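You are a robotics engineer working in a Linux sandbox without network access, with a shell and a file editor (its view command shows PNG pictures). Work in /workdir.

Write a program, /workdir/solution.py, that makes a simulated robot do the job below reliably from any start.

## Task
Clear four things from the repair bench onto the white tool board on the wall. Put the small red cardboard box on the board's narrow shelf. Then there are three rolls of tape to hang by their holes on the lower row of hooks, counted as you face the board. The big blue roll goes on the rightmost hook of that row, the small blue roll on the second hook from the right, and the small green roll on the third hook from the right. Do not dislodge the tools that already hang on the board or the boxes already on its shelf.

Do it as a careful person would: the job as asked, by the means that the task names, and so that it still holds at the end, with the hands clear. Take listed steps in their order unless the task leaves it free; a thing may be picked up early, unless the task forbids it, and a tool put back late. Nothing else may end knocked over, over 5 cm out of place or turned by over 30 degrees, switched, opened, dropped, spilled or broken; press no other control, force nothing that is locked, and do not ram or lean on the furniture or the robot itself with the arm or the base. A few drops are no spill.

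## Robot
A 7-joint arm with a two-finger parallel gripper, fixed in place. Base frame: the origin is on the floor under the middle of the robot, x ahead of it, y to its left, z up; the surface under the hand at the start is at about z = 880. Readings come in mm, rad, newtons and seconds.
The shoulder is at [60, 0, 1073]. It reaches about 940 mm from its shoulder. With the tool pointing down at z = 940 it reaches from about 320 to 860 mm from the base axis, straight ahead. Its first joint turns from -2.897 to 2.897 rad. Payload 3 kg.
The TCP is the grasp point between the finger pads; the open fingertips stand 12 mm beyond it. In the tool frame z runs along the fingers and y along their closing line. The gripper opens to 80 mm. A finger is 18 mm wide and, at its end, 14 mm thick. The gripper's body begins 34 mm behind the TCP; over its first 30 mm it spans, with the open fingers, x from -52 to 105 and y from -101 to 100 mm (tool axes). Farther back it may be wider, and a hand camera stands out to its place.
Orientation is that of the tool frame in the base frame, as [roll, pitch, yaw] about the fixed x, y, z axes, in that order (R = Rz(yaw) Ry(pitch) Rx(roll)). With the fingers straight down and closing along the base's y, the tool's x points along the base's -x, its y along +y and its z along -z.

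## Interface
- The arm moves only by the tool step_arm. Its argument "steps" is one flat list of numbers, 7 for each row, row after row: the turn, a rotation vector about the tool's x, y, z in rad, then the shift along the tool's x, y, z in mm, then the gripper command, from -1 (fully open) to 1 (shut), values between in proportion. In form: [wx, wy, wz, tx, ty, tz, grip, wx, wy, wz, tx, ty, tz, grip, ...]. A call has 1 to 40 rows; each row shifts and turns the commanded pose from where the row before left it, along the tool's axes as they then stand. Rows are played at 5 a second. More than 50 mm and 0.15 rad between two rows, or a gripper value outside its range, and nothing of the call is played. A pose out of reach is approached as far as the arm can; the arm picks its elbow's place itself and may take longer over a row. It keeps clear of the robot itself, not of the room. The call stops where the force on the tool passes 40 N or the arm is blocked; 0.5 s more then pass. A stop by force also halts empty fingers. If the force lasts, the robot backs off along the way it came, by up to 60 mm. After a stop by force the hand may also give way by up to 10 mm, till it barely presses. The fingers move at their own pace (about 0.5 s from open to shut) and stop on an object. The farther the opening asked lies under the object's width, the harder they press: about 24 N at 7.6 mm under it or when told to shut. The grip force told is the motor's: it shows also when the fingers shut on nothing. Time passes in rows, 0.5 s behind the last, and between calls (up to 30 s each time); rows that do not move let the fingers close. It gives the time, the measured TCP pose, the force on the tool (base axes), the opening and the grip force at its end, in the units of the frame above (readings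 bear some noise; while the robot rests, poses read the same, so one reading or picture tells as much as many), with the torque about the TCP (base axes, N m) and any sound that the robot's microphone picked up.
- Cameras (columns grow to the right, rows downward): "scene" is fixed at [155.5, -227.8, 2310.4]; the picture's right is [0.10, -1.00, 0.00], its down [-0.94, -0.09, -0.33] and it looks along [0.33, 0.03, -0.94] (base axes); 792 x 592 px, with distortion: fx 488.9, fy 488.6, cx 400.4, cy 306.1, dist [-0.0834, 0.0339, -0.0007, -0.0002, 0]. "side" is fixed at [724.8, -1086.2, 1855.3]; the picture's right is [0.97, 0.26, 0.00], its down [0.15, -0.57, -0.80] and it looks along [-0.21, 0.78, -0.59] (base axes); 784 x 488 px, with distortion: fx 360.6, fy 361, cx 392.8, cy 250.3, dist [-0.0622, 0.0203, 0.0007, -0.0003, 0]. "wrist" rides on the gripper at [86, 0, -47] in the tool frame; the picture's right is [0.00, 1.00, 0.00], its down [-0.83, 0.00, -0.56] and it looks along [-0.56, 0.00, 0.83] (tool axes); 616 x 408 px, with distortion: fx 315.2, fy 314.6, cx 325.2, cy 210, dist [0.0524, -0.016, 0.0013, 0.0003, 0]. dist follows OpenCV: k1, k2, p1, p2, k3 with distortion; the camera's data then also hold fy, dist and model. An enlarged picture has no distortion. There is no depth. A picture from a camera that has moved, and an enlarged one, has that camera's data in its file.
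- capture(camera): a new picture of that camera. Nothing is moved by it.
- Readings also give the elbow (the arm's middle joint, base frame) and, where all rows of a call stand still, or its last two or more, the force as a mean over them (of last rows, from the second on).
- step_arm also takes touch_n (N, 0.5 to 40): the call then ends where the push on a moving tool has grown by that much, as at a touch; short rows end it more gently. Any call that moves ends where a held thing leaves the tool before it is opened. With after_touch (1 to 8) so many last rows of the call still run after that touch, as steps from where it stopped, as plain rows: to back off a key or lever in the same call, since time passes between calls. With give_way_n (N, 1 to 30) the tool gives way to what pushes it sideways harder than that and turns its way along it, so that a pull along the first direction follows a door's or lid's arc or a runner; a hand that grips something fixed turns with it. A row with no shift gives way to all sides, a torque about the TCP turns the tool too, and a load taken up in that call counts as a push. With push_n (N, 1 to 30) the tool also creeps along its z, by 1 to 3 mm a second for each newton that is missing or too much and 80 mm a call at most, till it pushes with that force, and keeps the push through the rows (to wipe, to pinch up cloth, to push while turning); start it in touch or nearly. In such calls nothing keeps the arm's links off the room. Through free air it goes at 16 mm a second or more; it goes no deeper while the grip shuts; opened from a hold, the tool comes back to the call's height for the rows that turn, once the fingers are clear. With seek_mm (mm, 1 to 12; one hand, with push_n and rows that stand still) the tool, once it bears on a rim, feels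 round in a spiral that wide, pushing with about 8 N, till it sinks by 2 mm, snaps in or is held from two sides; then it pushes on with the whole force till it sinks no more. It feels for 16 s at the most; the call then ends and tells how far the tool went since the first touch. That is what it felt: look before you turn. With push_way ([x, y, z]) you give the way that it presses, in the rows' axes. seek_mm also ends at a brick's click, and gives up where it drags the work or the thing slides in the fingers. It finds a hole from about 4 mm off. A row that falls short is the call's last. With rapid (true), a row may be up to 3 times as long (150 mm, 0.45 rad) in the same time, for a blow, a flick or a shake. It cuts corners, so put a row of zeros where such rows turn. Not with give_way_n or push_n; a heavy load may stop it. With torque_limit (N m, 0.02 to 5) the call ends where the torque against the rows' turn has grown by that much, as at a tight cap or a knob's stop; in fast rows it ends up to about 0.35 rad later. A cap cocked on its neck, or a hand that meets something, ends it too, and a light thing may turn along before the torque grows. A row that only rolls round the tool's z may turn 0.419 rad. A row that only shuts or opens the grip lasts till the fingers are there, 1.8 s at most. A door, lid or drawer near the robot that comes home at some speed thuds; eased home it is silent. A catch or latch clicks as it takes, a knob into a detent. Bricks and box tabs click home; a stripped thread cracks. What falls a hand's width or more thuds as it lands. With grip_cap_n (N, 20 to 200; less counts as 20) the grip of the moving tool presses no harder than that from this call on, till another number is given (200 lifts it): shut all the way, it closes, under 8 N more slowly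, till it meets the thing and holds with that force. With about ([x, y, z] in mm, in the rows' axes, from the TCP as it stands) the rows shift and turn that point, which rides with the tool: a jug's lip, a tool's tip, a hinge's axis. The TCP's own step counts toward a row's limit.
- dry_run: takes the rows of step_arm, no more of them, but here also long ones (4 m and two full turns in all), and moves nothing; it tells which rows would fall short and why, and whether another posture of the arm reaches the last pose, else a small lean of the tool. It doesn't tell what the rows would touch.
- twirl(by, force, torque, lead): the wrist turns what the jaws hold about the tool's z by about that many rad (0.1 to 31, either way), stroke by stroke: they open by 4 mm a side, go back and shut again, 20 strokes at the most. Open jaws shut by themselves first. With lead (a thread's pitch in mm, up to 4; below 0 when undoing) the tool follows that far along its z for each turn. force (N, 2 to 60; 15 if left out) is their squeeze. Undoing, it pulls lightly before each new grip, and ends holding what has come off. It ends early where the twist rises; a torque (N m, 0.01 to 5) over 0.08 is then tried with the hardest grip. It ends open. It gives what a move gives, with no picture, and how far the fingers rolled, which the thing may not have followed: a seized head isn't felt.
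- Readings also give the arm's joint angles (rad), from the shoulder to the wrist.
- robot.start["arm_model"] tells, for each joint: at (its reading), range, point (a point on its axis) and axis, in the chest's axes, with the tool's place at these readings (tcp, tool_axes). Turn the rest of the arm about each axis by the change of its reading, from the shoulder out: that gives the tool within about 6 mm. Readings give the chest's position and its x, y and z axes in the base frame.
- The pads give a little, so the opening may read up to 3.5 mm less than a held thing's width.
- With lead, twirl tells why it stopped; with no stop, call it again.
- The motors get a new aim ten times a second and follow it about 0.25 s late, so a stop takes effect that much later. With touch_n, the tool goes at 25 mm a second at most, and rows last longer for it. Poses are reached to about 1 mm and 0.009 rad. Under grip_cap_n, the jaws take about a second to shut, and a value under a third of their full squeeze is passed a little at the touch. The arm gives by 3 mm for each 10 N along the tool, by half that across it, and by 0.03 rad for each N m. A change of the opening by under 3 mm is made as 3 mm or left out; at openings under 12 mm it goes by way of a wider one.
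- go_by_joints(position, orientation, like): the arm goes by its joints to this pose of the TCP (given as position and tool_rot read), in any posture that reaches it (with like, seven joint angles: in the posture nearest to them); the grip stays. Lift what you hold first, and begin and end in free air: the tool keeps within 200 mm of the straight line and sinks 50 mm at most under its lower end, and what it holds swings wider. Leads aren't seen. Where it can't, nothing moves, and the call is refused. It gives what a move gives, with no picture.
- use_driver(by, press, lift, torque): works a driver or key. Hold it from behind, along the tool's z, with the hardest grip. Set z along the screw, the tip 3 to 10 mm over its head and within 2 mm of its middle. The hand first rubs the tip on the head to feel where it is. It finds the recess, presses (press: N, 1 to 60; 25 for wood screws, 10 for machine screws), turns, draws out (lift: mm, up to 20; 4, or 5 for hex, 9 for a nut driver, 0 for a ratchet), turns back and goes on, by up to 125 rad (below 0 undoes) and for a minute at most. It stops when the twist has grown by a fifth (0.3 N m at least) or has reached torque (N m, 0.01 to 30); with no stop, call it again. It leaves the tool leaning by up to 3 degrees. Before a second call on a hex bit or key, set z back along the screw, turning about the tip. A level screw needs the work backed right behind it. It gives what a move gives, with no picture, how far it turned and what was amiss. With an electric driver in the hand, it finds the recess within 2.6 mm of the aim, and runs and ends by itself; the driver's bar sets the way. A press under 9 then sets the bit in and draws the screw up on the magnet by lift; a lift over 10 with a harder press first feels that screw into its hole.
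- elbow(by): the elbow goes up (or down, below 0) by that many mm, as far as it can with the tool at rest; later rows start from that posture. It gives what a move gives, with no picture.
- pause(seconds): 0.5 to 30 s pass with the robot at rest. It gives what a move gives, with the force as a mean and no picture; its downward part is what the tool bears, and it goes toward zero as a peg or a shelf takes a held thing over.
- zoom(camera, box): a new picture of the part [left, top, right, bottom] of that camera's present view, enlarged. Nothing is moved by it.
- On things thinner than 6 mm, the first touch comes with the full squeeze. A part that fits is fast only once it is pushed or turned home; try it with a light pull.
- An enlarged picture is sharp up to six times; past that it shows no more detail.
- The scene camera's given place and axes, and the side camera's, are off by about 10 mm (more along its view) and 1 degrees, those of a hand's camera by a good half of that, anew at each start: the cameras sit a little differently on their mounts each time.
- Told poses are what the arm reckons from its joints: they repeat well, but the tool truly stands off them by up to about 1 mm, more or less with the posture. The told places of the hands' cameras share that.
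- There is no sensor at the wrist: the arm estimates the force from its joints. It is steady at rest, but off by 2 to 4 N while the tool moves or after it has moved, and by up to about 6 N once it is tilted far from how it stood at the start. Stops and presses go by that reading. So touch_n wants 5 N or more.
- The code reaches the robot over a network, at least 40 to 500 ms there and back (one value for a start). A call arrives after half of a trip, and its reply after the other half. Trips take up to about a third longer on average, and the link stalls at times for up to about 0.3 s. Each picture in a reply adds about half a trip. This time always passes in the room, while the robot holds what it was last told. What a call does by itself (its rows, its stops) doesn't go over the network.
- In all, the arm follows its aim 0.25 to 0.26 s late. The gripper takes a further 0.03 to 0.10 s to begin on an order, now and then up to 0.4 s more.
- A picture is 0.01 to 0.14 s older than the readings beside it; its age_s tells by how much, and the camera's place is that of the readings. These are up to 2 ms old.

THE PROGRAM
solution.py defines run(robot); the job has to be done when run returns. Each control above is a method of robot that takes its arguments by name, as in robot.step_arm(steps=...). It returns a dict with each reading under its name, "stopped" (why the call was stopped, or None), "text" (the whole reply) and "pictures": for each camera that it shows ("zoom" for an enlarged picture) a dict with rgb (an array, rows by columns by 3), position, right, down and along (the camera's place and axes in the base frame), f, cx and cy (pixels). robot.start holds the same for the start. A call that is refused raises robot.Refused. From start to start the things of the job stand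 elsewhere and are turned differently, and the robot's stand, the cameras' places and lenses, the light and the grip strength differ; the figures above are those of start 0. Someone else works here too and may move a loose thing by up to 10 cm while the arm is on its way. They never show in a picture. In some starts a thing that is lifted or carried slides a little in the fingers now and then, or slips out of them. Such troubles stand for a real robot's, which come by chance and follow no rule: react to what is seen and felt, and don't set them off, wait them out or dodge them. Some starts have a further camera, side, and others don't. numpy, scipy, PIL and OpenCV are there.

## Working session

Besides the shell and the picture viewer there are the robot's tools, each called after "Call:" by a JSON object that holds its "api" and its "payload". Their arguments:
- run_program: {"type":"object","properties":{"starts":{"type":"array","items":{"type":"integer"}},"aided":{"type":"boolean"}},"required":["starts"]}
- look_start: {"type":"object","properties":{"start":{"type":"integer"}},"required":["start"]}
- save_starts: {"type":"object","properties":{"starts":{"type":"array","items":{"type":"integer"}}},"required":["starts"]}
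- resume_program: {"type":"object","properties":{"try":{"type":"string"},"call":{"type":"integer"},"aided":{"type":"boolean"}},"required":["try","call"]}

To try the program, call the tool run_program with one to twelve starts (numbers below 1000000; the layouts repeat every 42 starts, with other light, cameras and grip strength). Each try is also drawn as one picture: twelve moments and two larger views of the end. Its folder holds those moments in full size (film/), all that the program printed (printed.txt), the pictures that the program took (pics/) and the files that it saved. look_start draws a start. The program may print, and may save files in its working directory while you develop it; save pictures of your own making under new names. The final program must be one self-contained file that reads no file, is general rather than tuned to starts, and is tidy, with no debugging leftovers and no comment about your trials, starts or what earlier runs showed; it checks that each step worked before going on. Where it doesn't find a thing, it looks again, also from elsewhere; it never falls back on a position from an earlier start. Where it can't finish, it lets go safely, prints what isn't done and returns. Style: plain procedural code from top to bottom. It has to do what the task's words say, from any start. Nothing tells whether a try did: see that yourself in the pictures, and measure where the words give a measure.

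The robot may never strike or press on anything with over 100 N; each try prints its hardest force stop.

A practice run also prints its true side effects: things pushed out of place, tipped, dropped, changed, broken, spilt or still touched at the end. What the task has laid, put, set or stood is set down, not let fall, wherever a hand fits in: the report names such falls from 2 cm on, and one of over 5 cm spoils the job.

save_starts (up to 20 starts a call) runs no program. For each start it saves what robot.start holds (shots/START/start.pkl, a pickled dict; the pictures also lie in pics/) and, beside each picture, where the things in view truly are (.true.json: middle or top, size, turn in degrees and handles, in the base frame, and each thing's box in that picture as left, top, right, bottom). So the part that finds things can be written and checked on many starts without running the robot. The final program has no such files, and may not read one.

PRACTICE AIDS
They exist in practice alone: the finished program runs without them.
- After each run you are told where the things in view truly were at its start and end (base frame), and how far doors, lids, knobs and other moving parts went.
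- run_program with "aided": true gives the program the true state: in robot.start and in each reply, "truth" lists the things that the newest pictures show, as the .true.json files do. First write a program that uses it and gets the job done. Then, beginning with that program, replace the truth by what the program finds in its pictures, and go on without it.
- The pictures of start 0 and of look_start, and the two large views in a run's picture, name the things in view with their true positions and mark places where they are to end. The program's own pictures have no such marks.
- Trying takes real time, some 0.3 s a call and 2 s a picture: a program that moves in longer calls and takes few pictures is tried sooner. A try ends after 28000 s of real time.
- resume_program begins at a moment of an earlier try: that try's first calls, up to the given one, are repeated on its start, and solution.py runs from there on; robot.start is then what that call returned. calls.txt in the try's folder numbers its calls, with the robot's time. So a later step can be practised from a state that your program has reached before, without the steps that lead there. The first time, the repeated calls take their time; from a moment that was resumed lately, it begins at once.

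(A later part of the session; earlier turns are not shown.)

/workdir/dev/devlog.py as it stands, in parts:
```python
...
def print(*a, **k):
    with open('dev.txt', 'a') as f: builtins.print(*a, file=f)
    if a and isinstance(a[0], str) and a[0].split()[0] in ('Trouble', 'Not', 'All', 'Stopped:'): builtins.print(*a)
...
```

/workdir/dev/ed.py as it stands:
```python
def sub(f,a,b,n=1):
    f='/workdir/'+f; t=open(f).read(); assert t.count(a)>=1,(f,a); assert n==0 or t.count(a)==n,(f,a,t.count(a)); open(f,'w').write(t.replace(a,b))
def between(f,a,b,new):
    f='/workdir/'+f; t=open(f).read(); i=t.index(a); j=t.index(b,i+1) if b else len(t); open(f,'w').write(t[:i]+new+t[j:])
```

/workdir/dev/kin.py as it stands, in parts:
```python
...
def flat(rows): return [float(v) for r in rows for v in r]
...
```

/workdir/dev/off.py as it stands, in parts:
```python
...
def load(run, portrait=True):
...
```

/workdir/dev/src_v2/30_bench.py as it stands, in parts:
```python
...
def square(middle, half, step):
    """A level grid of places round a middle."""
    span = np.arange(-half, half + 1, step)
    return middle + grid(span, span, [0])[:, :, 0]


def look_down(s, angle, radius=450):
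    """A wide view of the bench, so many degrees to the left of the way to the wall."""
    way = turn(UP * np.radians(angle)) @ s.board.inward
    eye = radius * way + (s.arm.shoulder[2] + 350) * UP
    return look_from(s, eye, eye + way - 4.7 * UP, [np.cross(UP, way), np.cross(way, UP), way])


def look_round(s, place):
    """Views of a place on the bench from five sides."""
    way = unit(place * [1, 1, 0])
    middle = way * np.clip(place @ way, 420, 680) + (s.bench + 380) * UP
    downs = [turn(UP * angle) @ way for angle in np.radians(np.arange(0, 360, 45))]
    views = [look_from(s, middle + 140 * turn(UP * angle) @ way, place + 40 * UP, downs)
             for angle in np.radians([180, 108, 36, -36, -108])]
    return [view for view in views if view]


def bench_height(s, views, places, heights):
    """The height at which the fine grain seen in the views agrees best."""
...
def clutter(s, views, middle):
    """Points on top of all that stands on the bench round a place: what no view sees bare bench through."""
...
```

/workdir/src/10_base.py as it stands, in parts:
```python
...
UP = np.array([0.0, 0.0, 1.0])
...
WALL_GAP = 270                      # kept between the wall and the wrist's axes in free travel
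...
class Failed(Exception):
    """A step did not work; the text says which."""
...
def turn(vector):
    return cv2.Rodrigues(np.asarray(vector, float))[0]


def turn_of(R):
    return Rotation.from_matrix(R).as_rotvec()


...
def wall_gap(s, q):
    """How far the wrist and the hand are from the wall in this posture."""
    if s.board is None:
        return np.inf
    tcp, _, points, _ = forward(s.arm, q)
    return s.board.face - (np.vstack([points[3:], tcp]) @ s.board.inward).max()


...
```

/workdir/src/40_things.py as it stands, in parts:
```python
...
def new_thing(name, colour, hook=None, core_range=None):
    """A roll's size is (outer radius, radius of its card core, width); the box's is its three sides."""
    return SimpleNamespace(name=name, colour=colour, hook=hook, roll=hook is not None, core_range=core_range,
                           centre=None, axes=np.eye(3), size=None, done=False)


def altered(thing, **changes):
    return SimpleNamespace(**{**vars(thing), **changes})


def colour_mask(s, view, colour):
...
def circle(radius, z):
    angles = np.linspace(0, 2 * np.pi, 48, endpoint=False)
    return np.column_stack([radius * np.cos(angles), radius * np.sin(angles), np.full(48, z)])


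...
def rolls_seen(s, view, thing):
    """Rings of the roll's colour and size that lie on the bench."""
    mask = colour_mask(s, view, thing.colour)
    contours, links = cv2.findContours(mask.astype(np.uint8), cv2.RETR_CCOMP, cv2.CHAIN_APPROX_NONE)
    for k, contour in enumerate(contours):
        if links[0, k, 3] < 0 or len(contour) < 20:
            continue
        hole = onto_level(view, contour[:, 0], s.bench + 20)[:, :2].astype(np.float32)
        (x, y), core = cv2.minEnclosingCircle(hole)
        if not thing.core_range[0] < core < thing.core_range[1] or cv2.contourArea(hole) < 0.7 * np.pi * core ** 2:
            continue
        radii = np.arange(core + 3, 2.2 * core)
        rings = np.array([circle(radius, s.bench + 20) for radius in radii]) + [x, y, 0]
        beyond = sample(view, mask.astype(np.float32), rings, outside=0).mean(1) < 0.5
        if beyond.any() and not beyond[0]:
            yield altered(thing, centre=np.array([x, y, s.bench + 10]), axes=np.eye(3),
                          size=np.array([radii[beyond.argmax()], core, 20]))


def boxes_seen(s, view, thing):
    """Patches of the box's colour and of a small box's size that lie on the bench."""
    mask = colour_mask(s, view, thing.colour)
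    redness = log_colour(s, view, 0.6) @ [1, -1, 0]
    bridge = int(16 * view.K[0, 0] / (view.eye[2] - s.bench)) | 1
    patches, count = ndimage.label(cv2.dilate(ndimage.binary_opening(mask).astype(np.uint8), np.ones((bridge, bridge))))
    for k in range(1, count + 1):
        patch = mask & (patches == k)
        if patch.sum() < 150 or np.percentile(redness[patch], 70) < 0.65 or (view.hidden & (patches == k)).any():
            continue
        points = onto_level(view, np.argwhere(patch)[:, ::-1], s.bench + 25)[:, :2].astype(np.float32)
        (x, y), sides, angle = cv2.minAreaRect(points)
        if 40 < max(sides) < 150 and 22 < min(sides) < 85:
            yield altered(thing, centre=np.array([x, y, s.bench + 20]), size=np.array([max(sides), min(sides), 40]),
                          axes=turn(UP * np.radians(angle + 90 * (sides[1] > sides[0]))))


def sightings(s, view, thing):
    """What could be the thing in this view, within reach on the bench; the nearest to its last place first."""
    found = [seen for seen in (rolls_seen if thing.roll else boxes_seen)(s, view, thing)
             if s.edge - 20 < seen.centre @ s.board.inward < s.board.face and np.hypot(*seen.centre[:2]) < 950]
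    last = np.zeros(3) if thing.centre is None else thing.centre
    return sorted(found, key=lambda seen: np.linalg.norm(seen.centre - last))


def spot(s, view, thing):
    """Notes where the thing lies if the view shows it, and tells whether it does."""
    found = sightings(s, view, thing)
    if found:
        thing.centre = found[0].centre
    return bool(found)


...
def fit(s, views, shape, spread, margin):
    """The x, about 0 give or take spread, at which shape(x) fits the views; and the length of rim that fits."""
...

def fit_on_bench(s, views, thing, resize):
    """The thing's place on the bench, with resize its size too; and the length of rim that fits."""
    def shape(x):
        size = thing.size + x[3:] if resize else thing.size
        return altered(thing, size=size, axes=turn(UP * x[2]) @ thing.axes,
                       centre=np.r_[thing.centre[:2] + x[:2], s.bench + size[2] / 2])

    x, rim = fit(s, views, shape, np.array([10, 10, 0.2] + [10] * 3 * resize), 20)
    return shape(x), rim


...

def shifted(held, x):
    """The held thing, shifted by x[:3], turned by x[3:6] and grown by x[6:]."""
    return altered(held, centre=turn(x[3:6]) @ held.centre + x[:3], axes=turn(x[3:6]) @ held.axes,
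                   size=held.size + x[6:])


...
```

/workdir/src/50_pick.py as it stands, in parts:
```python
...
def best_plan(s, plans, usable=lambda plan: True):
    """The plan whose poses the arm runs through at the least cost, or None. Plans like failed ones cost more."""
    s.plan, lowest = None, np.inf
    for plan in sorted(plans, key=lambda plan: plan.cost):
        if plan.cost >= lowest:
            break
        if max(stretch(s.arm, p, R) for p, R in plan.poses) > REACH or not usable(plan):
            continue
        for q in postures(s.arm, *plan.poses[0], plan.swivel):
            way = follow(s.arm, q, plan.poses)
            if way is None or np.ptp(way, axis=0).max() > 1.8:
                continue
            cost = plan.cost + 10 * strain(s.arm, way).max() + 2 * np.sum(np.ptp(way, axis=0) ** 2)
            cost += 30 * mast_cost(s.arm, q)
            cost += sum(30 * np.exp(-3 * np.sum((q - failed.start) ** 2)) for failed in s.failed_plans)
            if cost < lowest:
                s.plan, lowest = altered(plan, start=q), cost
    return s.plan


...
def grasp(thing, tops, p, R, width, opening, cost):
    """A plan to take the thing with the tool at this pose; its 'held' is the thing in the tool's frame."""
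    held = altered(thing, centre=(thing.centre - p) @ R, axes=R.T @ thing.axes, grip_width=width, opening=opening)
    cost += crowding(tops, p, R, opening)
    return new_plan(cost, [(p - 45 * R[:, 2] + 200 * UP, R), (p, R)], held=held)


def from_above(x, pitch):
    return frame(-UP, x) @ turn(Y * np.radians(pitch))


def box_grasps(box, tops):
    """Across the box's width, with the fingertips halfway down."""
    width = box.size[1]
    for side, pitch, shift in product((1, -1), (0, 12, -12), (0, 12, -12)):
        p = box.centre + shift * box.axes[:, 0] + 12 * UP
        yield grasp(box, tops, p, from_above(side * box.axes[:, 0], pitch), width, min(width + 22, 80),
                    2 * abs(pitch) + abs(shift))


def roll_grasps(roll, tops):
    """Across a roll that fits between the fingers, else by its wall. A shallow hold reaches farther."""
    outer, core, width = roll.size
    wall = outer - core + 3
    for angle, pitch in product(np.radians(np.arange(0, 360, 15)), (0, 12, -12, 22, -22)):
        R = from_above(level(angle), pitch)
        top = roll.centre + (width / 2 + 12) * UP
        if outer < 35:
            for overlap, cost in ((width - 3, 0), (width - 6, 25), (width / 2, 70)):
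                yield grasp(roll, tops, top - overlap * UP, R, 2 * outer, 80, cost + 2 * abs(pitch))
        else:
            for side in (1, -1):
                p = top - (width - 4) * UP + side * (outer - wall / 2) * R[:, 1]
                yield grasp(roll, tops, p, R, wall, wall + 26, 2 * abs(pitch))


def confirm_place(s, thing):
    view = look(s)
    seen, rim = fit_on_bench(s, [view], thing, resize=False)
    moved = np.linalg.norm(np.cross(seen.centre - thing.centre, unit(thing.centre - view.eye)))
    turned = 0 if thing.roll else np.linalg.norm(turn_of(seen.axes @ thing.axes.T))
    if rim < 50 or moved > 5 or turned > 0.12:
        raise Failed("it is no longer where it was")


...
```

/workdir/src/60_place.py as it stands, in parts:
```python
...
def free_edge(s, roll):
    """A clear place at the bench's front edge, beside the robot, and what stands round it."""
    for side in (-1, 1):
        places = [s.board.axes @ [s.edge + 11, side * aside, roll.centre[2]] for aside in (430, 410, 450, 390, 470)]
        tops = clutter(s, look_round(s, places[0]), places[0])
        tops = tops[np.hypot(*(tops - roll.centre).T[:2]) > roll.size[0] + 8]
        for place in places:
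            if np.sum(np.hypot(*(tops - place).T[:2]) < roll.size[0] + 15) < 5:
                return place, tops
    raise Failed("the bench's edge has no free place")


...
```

View /workdir/pics/m0.png

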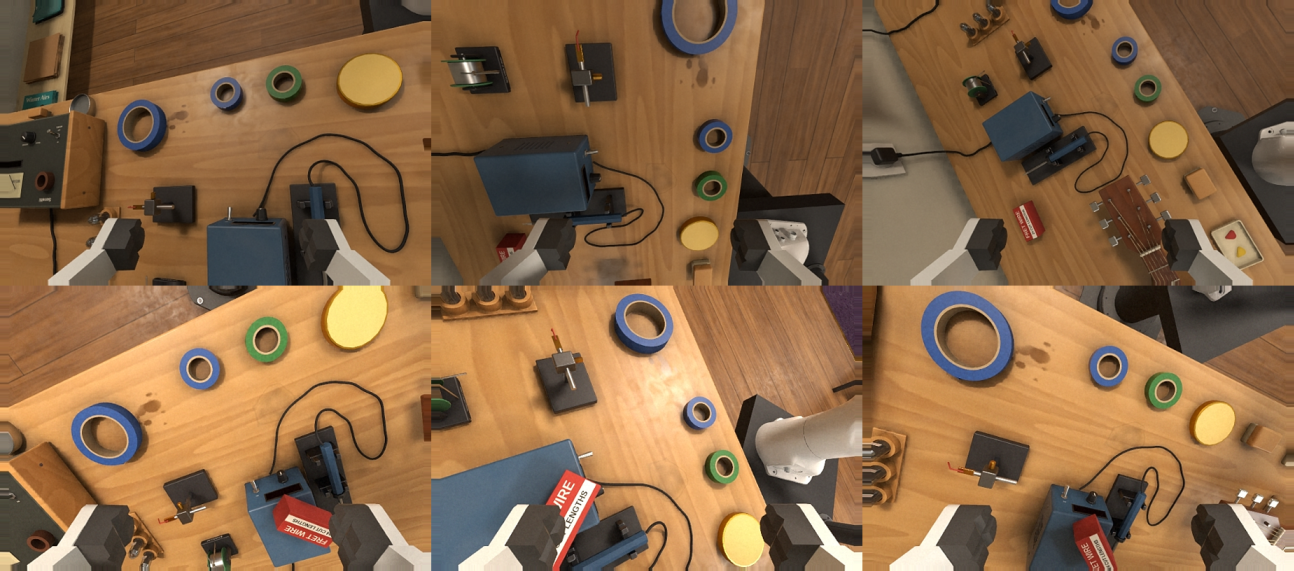

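```bash
cd /workdir; cp -r src dev/src_v3; cat > /tmp/e.py <<'EOF'
exec(open('/workdir/dev/ed.py').read())
f='src/40_things.py'
sub(f,'''    """A roll's size is (outer radius, radius of its card core, width); the box's is its three sides."""''',
'''    """A roll's size is (outer radius, radius of its card core, width); the box's is its three sides.
    The rise is the height over the bench of what the thing lies on."""''')
sub(f,'size=None, done=False)','size=None, rise=0, done=False)')
sub(f,'''size that lie on the bench."""
    mask = colour_mask(s, view, thing.colour)
    contours''','''size that lie flat."""
    mask, base = colour_mask(s, view, thing.colour), s.bench + thing.rise
    contours''')
sub(f,'contour[:, 0], s.bench + 20)','contour[:, 0], base + 20)')
sub(f,'circle(radius, s.bench + 20)','circle(radius, base + 20)')
sub(f,'[x, y, s.bench + 10]','[x, y, base + 10]')
sub(f,'''size that lie on the bench."""
    mask = colour_mask(s, view, thing.colour)
''','''size."""
    mask, base = colour_mask(s, view, thing.colour), s.bench + thing.rise
''')
sub(f,'(view.eye[2] - s.bench)) | 1','(view.eye[2] - base)) | 1')
sub(f,'[:, ::-1], s.bench + 25)','[:, ::-1], base + 25)')
sub(f,'[x, y, s.bench + 20]','[x, y, base + 20]')
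between(f,'def fit_on_bench(','def shifted(','''def fit_lying(s, views, thing, lift=0, resize=0):
    """The place where the thing lies, and the length of rim that fits. Its rise and size may change by so much."""
    def shape(x):
        rise, size = thing.rise + x[3], thing.size + x[4:]
        return altered(thing, rise=rise, size=size, axes=turn(UP * x[2]) @ thing.axes,
                       centre=np.r_[thing.centre[:2] + x[:2], s.bench + rise + size[2] / 2])

    x, rim = fit(s, views, shape, np.array([10, 10, 0.2, lift, resize, resize, resize]), 20)
    return shape(x), rim


def one_from_each(s, views, thing, rise):
    return [seen for view in views for seen in sightings(s, view, altered(thing, rise=rise))[:1]]


def scatter(found):
    return max(np.linalg.norm(seen.centre - found[-1].centre) for seen in found) if len(found) >= 3 else np.inf


def inspect(s, thing):
    """Measures the thing and what stands round it. Looks over the whole bench where it is not at its last place."""
    for angle in (None, None, -30, -60, 0, 30, 60, -90, 90):
        if angle is not None:
            view = look_down(s, angle)
            if not (view and spot(s, view, thing)):
                continue
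        if thing.centre is None:
            continue
        views = look_round(s, np.r_[thing.centre[:2], s.bench])
        found = one_from_each(s, views, thing, 0)
        if scatter(found) > 25 and thing.size is not None:    # it may have slipped and fallen onto something
            raised = min((one_from_each(s, views, thing, rise) for rise in range(20, 130, 10)), key=scatter)
            found = raised if scatter(raised) < 20 else found
        thing.centre = found[-1].centre if found else None
        if scatter(found) > 25:
            continue
        s.bench = bench_height(s, views, square(thing.centre * [1, 1, 0], 150, 3), s.bench + np.arange(-8, 8, 0.5))
        slimmest = min(found, key=lambda seen: seen.size[1])
        if slimmest.rise:
            fitted, rim = fit_lying(s, views, altered(slimmest, size=thing.size), lift=15)
        else:
            fitted, rim = fit_lying(s, views, slimmest, resize=10)
        if rim > 120:
            vars(thing).update(vars(fitted))
            tops = clutter(s, views, thing.centre)
            local = (tops - thing.centre) @ thing.axes
            own = (np.hypot(*local.T[:2]) < thing.size[0] + 5 if thing.roll
                   else (np.abs(local[:, :2]) < thing.size[:2] / 2 + 8).all(1))
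            return tops[~own]
    raise Failed("it was not found on the bench")


''')
sub('src/50_pick.py','fit_on_bench(s, [view], thing, resize=False)','fit_lying(s, [view], thing)')
sub('src/50_pick.py','if way is None or np.ptp(way, axis=0).max() > 1.8:','if way is None or np.ptp(way, axis=0).max() > 1.8 or wall_gap(s, q) < WALL_GAP - 35:')
between('src/50_pick.py','def box_grasps(','def roll_grasps(','''def box_grasps(box, tops):
    """Across the box's width, with the fingertips halfway down or, above low neighbours, less deep."""
    width = box.size[1]
    for side, pitch, shift, raised in product((1, -1), (0, 12, -12), (0, 12, -12), (0, 8)):
        p = box.centre + shift * box.axes[:, 0] + (12 + raised) * UP
        yield grasp(box, tops, p, from_above(side * box.axes[:, 0], pitch), width, min(width + 22, 80),
                    2 * abs(pitch) + abs(shift) + 20 * raised)


''')
sub('src/30_bench.py','''(s.bench + 380) * UP
''','''(s.bench + 380) * UP
    middle -= max(0, middle @ s.board.inward - (s.board.face - WALL_GAP - 100)) * s.board.inward
''')
sub('src/60_place.py','''        places = [s.board.axes @ [s.edge + 11, side * aside, roll.centre[2]] for aside in (430, 410, 450, 390, 470)]''',
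'''        places = [s.board.axes @ [s.edge + 11, side * aside, s.bench + roll.size[2] / 2]
                  for aside in (430, 410, 450, 390, 470)]''')
EOF
python /tmp/e.py; ./build.sh; grep -n fit_on_bench src/* dev/dev*.py; cat > dev/t30.py <<'EOF'
exec(open('/workdir/dev/off.py').read())
D=pickle.load(open('runs/019_start53/log.pkl','rb')); L=D['log']; s=SimpleNamespace(**D['s']); s.bench=880.9
for ks in ((38,39,40),(43,44,45),(49,50,51)):
    views=[L[k] for k in ks]; th=new_thing('b','red'); th.size=np.array([89.7,39.3,40.1]); th.centre=np.array([533,387,900.])
    print([round(scatter(one_from_each(s,views,th,r))) if scatter(one_from_each(s,views,th,r))<1e3 else -1 for r in range(0,130,10)])
    found=min((one_from_each(s,views,th,r) for r in range(20,130,10)),key=scatter); sl=min(found,key=lambda f:f.size[1])
    f,rim=fit_lying(s,views,altered(sl,size=th.size),lift=15); print(sl.rise,sl.size,f.centre,f.rise,np.degrees(turn_of(f.axes)),rim)
for run in sorted(glob.glob('runs/02[01]*')):
    D=pickle.load(open(run+'/log.pkl','rb')); L=D['log']; s=SimpleNamespace(**D['s'])
    print(run[5:],[round(wall_gap(s,L[k+1].q)) for k,v in enumerate(L[:-1]) if v.tag=='hand ref' and L[k+1].tag.startswith('hand')],end='; ')
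EOF
python dev/t30.py
```

```text
1415 solution.py
[88, 78, 68, 58, 48, 38, 28, 18, 8, 3, 13, 23, 33]
90 [99.71 47.15 40.  ] [515.68 345.54 985.18] 84.22890171362654 [ 0.    0.   87.67] 211.87849310729936
[89, 79, 69, 58, 48, 38, 28, 18, 8, 3, 12, 23, 33]
90 [99.71 48.55 40.  ] [515.68 345.66 985.67] 84.71887656842183 [ 0.    0.   87.59] 224.47650320109884
[88, 78, 68, 57, 47, 37, 27, 17, 7, 8, 14, 24, 34]
80 [102.93  45.08  40.  ] [515.64 345.77 985.42] 84.47329142403208 [ 0.    0.   87.74] 194.80542803693575
020_start42 [290, 284, 285, 286]; 020_start45 [290, 284, 286, 292]; 020_start52 [289, 283, 285, 285]; 020_start53 [291, 283, 285, 627, 277]; 020_start59 [292, 283, 286, 645, 258]; 020_start91 [292, 283, 285, 644, 644, 275]; 021_start100 [289, 283, 285, 286]; 021_start102 [289, 283, 285, 286]; 021_start86 [290, 284, 286, 285]; 021_start89 [290, 284, 284, 286]; 021_start90 [290, 282, 285, 286]; 021_start93 [290, 283, 286, 286]; 021_start97 [289, 284, 285, 285]; 021_start99 [290, 284, 284, 289]; 
```

```bash
cd /workdir; ls; ls src dev runs; wc -l src/*.py; cat build.sh
```

```text
build.sh
dev
pics
runs
shots
solution.py
src
start0
tab.py
dev:
base.py
cal0.pkl
devlog.py
devrun.py
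ed.py
far1.py
far2.py
far3.py
far4.py
far5.py
hand.py
kin.py
lat.py
mech.py
mont.py
off.py
percept.py
src_v1
src_v2
src_v3
survey1.py
t1.py
t10.py
t11.py
t12.py
t13.py
t14.py
t15.py
t16.py
t17.py
t18.py
t19.py
t2.py
t20.py
t21.py
t22.py
t23.py
t24.py
t25.py
t26.py
t27.py
t28.py
t29.py
t3.py
t30.py
t4.py
t5.py
t6.py
t7.py
t8.py
t9.py
tri.py

runs:
002_start1
003_start0
004_start0
005_start7
006_start7
007_start7
008_start7
009_start7
010_start0
010_start7
011_start0
011_start57
011_start60
011_start7
012_start0
012_start57
012_start60
012_start7
013_start0
014_start0
015_start14
015_start4
015_start57
015_start7
016_start1
016_start11
016_start13
016_start17
016_start18
016_start3
016_start7
016_start9
017_start1
017_start11
017_start44
017_start47
017_start48
017_start50
017_start52
017_start54
017_start58
017_start61
017_start85
017_start95
018_start1
018_start11
018_start49
018_start52
018_start54
018_start61
019_start42
019_start45
019_start46
019_start53
019_start56
019_start59
019_start91
019_start95
020_start42
020_start45
020_start52
020_start53
020_start59
020_start91
021_start100
021_start102
021_start86
021_start89
021_start90
021_start93
021_start97
021_start99

src:
10_base.py
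20_board.py
21_cal.py
22_hooks.py
23_survey.py
30_bench.py
40_things.py
50_pick.py
60_place.py
70_run.py
  345 src/10_base.py
   71 src/20_board.py
   31 src/21_cal.py
  102 src/22_hooks.py
   35 src/23_survey.py
   90 src/30_bench.py
  240 src/40_things.py
  134 src/50_pick.py
  216 src/60_place.py
   57 src/70_run.py
 1321 total
#!/bin/bash
cd /workdir
if [ "$1" = final ]; then cat src/*.py > solution.py; else cat src/*.py dev/devlog.py dev/devrun.py > solution.py; fi
python -c "import ast;ast.parse(open('/workdir/solution.py').read())" && wc -l solution.py
```

```bash
cd /workdir; cat src/00* src/10_base.py 2>/dev/null
```

```text
"""Puts the red box on the tool board's shelf and hangs three rolls of tape on its lower hooks."""
from itertools import combinations, product
from types import SimpleNamespace

import cv2
import numpy as np
from scipy import ndimage
from scipy.optimize import least_squares
from scipy.spatial import cKDTree
from scipy.spatial.transform import Rotation

UP = np.array([0.0, 0.0, 1.0])
X, Y, Z = np.eye(3)
REACH = 719.0                       # shoulder to wrist with the arm stretched out
WRIST_BACK, WRIST_SIDE = 207, 88    # from the TCP to the wrist, along the tool and across it
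WALL_GAP = 270                      # kept between the wall and the wrist's axes in free travel
HAND = np.array([[0, 0, 50], [105, 0, -34], [-52, 101, -34], [-52, -101, -34]])    # its outermost points
MAST = np.array([-165, 185])        # where the robot's own mast stands
PITCH = 25.4                        # standard spacing of the holes in a pegboard
ATTEMPTS = 8                        # for each thing


class Failed(Exception):
    """A step did not work; the text says which."""


# ---------------------------------------------------------------- geometry

def unit(v):
    return np.asarray(v, float) / np.linalg.norm(v)


def turn(vector):
    return cv2.Rodrigues(np.asarray(vector, float))[0]


def turn_of(R):
    return Rotation.from_matrix(R).as_rotvec()


def frame(z, x):
    """The axes with this z, and with their x as near to the given one as can be."""
    z = unit(z)
    x = unit(x - z * (x @ z))
    return np.column_stack([x, np.cross(z, x), z])


def level(angle):
    return np.array([np.cos(angle), np.sin(angle), 0.0])


def grid(*axes):
    return np.stack(np.meshgrid(*axes, indexing="ij"), -1).astype(float)


# ---------------------------------------------------------------- the arm

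def make_arm(start):
    model, chest = start["arm_model"], np.array(start["chest position"])
    low, high = np.array(model["range"]).T
    points = np.array(model["point"]) + chest
    return SimpleNamespace(at=np.array(model["at"]), low=low, high=high, points=points, shoulder=points[0],
                           axes=np.array([unit(a) for a in model["axis"]]),
                           tcp=np.array(model["tcp"]) + chest, R=np.array(model["tool_axes"]).T)


def forward(arm, q):
    """The tool's pose, and each joint's place and axis, at these joint angles."""
    R, shift, points, axes = np.eye(3), np.zeros(3), [], []
    for i in range(7):
        points.append(R @ arm.points[i] + shift)
        axes.append(R @ arm.axes[i])
        step = turn(axes[i] * (q[i] - arm.at[i]))
        R, shift = step @ R, step @ (shift - points[i]) + points[i]
    return R @ arm.tcp + shift, R @ arm.R, np.array(points), np.array(axes)


def linearised(arm, q, p, R):
    """How the tool moves with each joint in this posture, and how far it is from a pose."""
    tcp, Q, points, axes = forward(arm, q)
    return np.vstack([np.cross(axes, tcp - points).T, 300 * axes.T]), np.r_[p - tcp, 300 * turn_of(R @ Q.T)]


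def solve_from(arm, p, R, seed):
    """Joint angles for a tool pose, found from a seed posture, or None."""
    low, high = arm.low + 0.08, arm.high - 0.08
    low[3] = 0.5
    q = seed.copy()
    for k in range(90):
        J, error = linearised(arm, q, p, R)
        if k > 30 and error @ error < 0.01:
            return q
        pull = np.array([0.1, 0, 0.3, 0, 0.1, 0, 0]) * (seed - q) * (k < 30)
        for _ in range(2):
            damping = (20 + 0.02 * error @ error) * np.eye(6)
            step = pull + J.T @ np.linalg.solve(J @ J.T + damping, error - J @ pull)
            stuck = ((q <= low) & (step < 0)) | ((q >= high) & (step > 0))
            if not stuck.any():
                break
            J[:, stuck], pull[stuck] = 0, 0
        q = np.clip(q + step * min(1, 0.4 / (np.abs(step).max() + 1e-9)), low, high)
    return q if np.linalg.norm(error) < 1 else None


def stretch(arm, p, R):
    """How far from the shoulder the wrist has to be, at least, for this tool pose."""
    away = (p - arm.shoulder) @ R
    return np.hypot(away[2] - WRIST_BACK, np.hypot(away[0], away[1]) - WRIST_SIDE)


def postures(arm, p, R, swivel=0):
    """Untwisted postures that reach this tool pose, with the elbow up or swivelled aside by about so much."""
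    if stretch(arm, p, R) > REACH:
        return
    toward = p - WRIST_BACK * R[:, 2] - arm.shoulder
    seed = np.array([np.arctan2(toward[1], toward[0]) - 0.5 * swivel, 0.6 * abs(swivel), swivel,
                     1.5, 0, 1.5 - abs(swivel), 0])
    twist = Rotation.from_matrix(forward(arm, seed)[1].T @ R).as_quat()
    middle = (arm.low[6] + arm.high[6]) / 2
    for wrist_roll in (0,) if swivel else (0, 1.3, -1.3):
        seed[4] = wrist_roll
        seed[6] = (2 * np.arctan2(twist[2], twist[3]) - wrist_roll - middle + np.pi) % (2 * np.pi) + middle - np.pi
        q = solve_from(arm, p, R, seed)
        if q is not None and abs(q[2] - swivel) < 1.0 and abs(q[4]) < 2.4:
            yield q


def follow(arm, q, poses):
    """The postures that the arm passes on straight ways through these poses, or None where it would fall short."""
    way = [q]
    for (start, _), (end, R) in zip(poses, poses[1:]):
        for p in np.linspace(start, end, int(np.linalg.norm(end - start) / 4) + 4):
            J, error = linearised(arm, way[-1], p, R)
            way.append(way[-1] + J.T @ np.linalg.solve(J @ J.T + 20 * np.eye(6), error))
    short = np.linalg.norm(linearised(arm, way[-1], *poses[-1])[1]) > 3
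    return None if short or (way < arm.low + 0.07).any() or (way > arm.high - 0.07).any() else np.array(way)


def strain(arm, q):
    """A measure of how near a posture, or each of several, comes to the joints' limits."""
    return np.sum(((2 * q - arm.low - arm.high) / (arm.high - arm.low)) ** 4, axis=-1)


def mast_cost(arm, q):
    """Grows as the forearm comes near the robot's mast."""
    elbow, wrist = forward(arm, q)[2][3:5, :2]
    return max(0, 145 - np.linalg.norm(np.linspace(elbow, wrist, 8) - MAST, axis=1).min()) / 10


def wall_gap(s, q):
    """How far the wrist and the hand are from the wall in this posture."""
    if s.board is None:
        return np.inf
    tcp, _, points, _ = forward(s.arm, q)
    return s.board.face - (np.vstack([points[3:], tcp]) @ s.board.inward).max()


def easiest(s, poses):
    """Of the postures for several tool poses in free air, the one that is the easiest to go to, or None."""
    choices = [q for p, R in poses for q in postures(s.arm, p, R) if wall_gap(s, q) > WALL_GAP]
    return min(choices, default=None,
               key=lambda q: strain(s.arm, q) + mast_cost(s.arm, q) + 0.05 * np.sum((q - s.q) ** 2))


def note(s, reply):
    s.p = np.array(reply["position"], float)
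    s.R = Rotation.from_euler("xyz", reply["tool_rot"]).as_matrix()
    s.q = np.array(reply["joint angles"])
    s.width = reply["width"]
    return reply


def play(s, rows, **options):
    """Plays rows of step_arm; gives the reason where they were stopped, else None."""
    for first in range(0, len(rows), 40):
        steps = [float(v) for row in rows[first:first + 40] for v in (*row, s.grip)]
        stopped = note(s, s.robot.step_arm(steps=steps, **options))["stopped"]
        if stopped:
            return stopped
    return None


def line(s, p, R=None, step=30, **options):
    """Moves the tool straight to a pose; gives the reason where it was stopped, else None."""
    spin = np.zeros(3) if R is None else turn_of(s.R.T @ R)
    count = int(np.ceil(max(1, np.linalg.norm(p - s.p) / step, np.linalg.norm(spin) / 0.1)))
    rows = [[*spin / count, *(s.R @ turn(spin * k / count)).T @ (p - s.p) / count] for k in range(count)]
    return play(s, rows + [np.zeros(6)], **options)


def advance(s, p, R=None, **options):
    """A straight move close to things. It has to get there, and back_out can retrace it."""
    s.way_back.append((s.p, s.R))
    stopped = line(s, p, R, **options)
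    if np.linalg.norm(s.p - p) > 4:
        raise Failed(f"a move fell short ({stopped})")


def back_out(s):
    while s.way_back:
        line(s, *s.way_back.pop(), step=20)


def ease(s, p, R, slack, touch=6):
    """Goes gently to a pose, and ends early only at a touch within slack of it; back_out can retrace it."""
    s.way_back.append((s.p, s.R))
    for extra in (0, 8):
        line(s, p, R, step=5, touch_n=touch + extra)
        if np.linalg.norm(s.p - p) < slack:
            return
    raise Failed("something was in the way")


def jaws(s, opening):
    s.grip = float(np.clip(1 - opening / 40, -1, 1))
    play(s, [np.zeros(6)] * 4)


def route(s, start, end, splits=3):
    """Postures to pass through, so that the way by the joints bulges neither toward the wall nor down."""
    between = np.linspace(start, end, 13)
    poses = [forward(s.arm, q)[:2] for q in between]
    room = np.array([[wall_gap(s, q), (p + HAND @ R.T)[:, 2].min()] for q, (p, R) in zip(between, poses)])
    lack = np.minimum([WALL_GAP, s.arm.shoulder[2]], room[[0, -1]].min(0)) - room
    worst = lack.max(1).argmax()
    if splits == 0 or lack[worst].max() < 30:
        return [end]
    (p, R), (back, up) = poses[worst], np.maximum(lack[worst] + 20, 0)
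    via = solve_from(s.arm, p + up * UP - (back * s.board.inward if back else 0), R, between[worst])
    return [end] if via is None else route(s, start, via, splits - 1) + route(s, via, end, splits - 1)


def travel(s, goal):
    """Goes through free air to a posture, in shorter legs where one is refused. Tells whether the tool got there."""
    if goal is None:
        return False
    s.way_back, ahead, halvings = [], route(s, s.q, goal), 0
    while ahead:
        place, axes = forward(s.arm, ahead[0])[:2]
        try:
            stopped = note(s, s.robot.go_by_joints(
                position=place.tolist(), orientation=Rotation.from_matrix(axes).as_euler("xyz").tolist(),
                like=ahead[0].tolist()))["stopped"]
        except s.robot.Refused:
            if np.abs(ahead[0] - s.q).max() > 1.2 and halvings < 8:
                ahead.insert(0, (s.q + ahead[0]) / 2)
                halvings += 1
                continue
            stopped = halvings == 8 or line(s, place, axes)
        if stopped:
            return False
        ahead.pop(0)
    return np.linalg.norm(s.p - place) < 5


# ---------------------------------------------------------------- the hand camera

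def camera_axes(picture):
    return np.column_stack([picture["right"], picture["down"], picture["along"]])


def look(s):
    """A picture from the hand camera, free of distortion, with the camera's corrected pose."""
    picture = s.robot.capture(camera="wrist")["pictures"]["wrist"]
    K = np.array([[picture["f"], 0, picture["cx"]], [0, picture.get("fy", picture["f"]), picture["cy"]], [0, 0, 1]])
    maps = cv2.initUndistortRectifyMap(K, np.array(picture.get("dist", np.zeros(5)), float), None, K,
                                       picture["rgb"].shape[1::-1], cv2.CV_32FC1)
    rgb = cv2.remap(picture["rgb"], *maps, cv2.INTER_CUBIC, borderMode=cv2.BORDER_REPLICATE)
    view = SimpleNamespace(rgb=rgb, K=K, told=(np.array(picture["position"], float), camera_axes(picture)))
    correct(view, s.mount_error)
    view.hidden = fingers_and_rim(view, s.p, s.R, s.width)
    return view


def correct(view, mount_error):
    eye, axes = view.told
    view.eye, view.axes = eye + axes @ mount_error[:3], axes @ turn(mount_error[3:])
    return view


def project(view, points):
    seen = (points - view.eye) @ view.axes @ view.K.T
    return seen[..., :2] / np.maximum(seen[..., 2:], 1e-3)


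def sample(view, image, points, outside=np.nan):
    """The image's values where these points (a 2-d array of them) show in the view."""
    where = project(view, points).astype(np.float32)
    return cv2.remap(image, where, None, cv2.INTER_LINEAR, borderValue=(outside,) * 3)


def pixel_grid(view):
    return grid(*map(np.arange, view.rgb.shape[:2]))[..., ::-1]


def pixel_rays(view, pixels):
    return np.insert(pixels, 2, 1, axis=-1) @ np.linalg.inv(view.K).T @ view.axes.T


def onto_level(view, pixels, z):
    rays = pixel_rays(view, pixels)
    return view.eye + rays * ((z - view.eye[2]) / rays[..., 2:])


def silhouette(view, points):
    """The pixels that the convex hull of these points covers."""
    hull = cv2.convexHull(np.clip(project(view, points), -5000, 5000).round().astype(np.int32))
    return cv2.fillConvexPoly(np.zeros(view.rgb.shape[:2], np.uint8), hull, 1) > 0


def fingers_and_rim(view, p, R, width):
    hidden = np.ones(view.rgb.shape[:2], bool)
    hidden[10:-10, 16:-16] = False
    for side in (1, -1):
        corners = [[x * half, side * (width / 2 + y), z]
                   for z, half, thick in ((13, 10, 17), (-34, 18, 36)) for x in (1, -1) for y in (-2, thick)]
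        hidden |= silhouette(view, p + corners @ R.T)
    return hidden


def in_clear(view, image):
    """The image, blank where the view shows the fingers or has its rim."""
    image = image.astype(np.float32)
    image[view.hidden] = np.nan
    return image


def look_from(s, eye, target, downs):
    """Looks at a target from a place, with one of the given ways down in the picture; None if it can't."""
    poses = []
    for down in downs:
        axes = frame(target - eye, np.cross(down, target - eye))
        R = Rotation.from_matrix(axes @ s.mount_axes.T).as_matrix()
        poses.append((eye - R @ s.mount_place, R))
    return look(s) if travel(s, easiest(s, poses)) else None


def begin(robot):
    s = SimpleNamespace(robot=robot, arm=make_arm(robot.start), grip=-1.0, way_back=[],
                        mount_error=np.zeros(6), board=None, held=None, plan=None, failed_plans=[])
    note(s, robot.start)
    picture = robot.start["pictures"]["wrist"]
    s.mount_place, s.mount_axes = s.R.T @ (picture["position"] - s.p), s.R.T @ camera_axes(picture)
    return s
```

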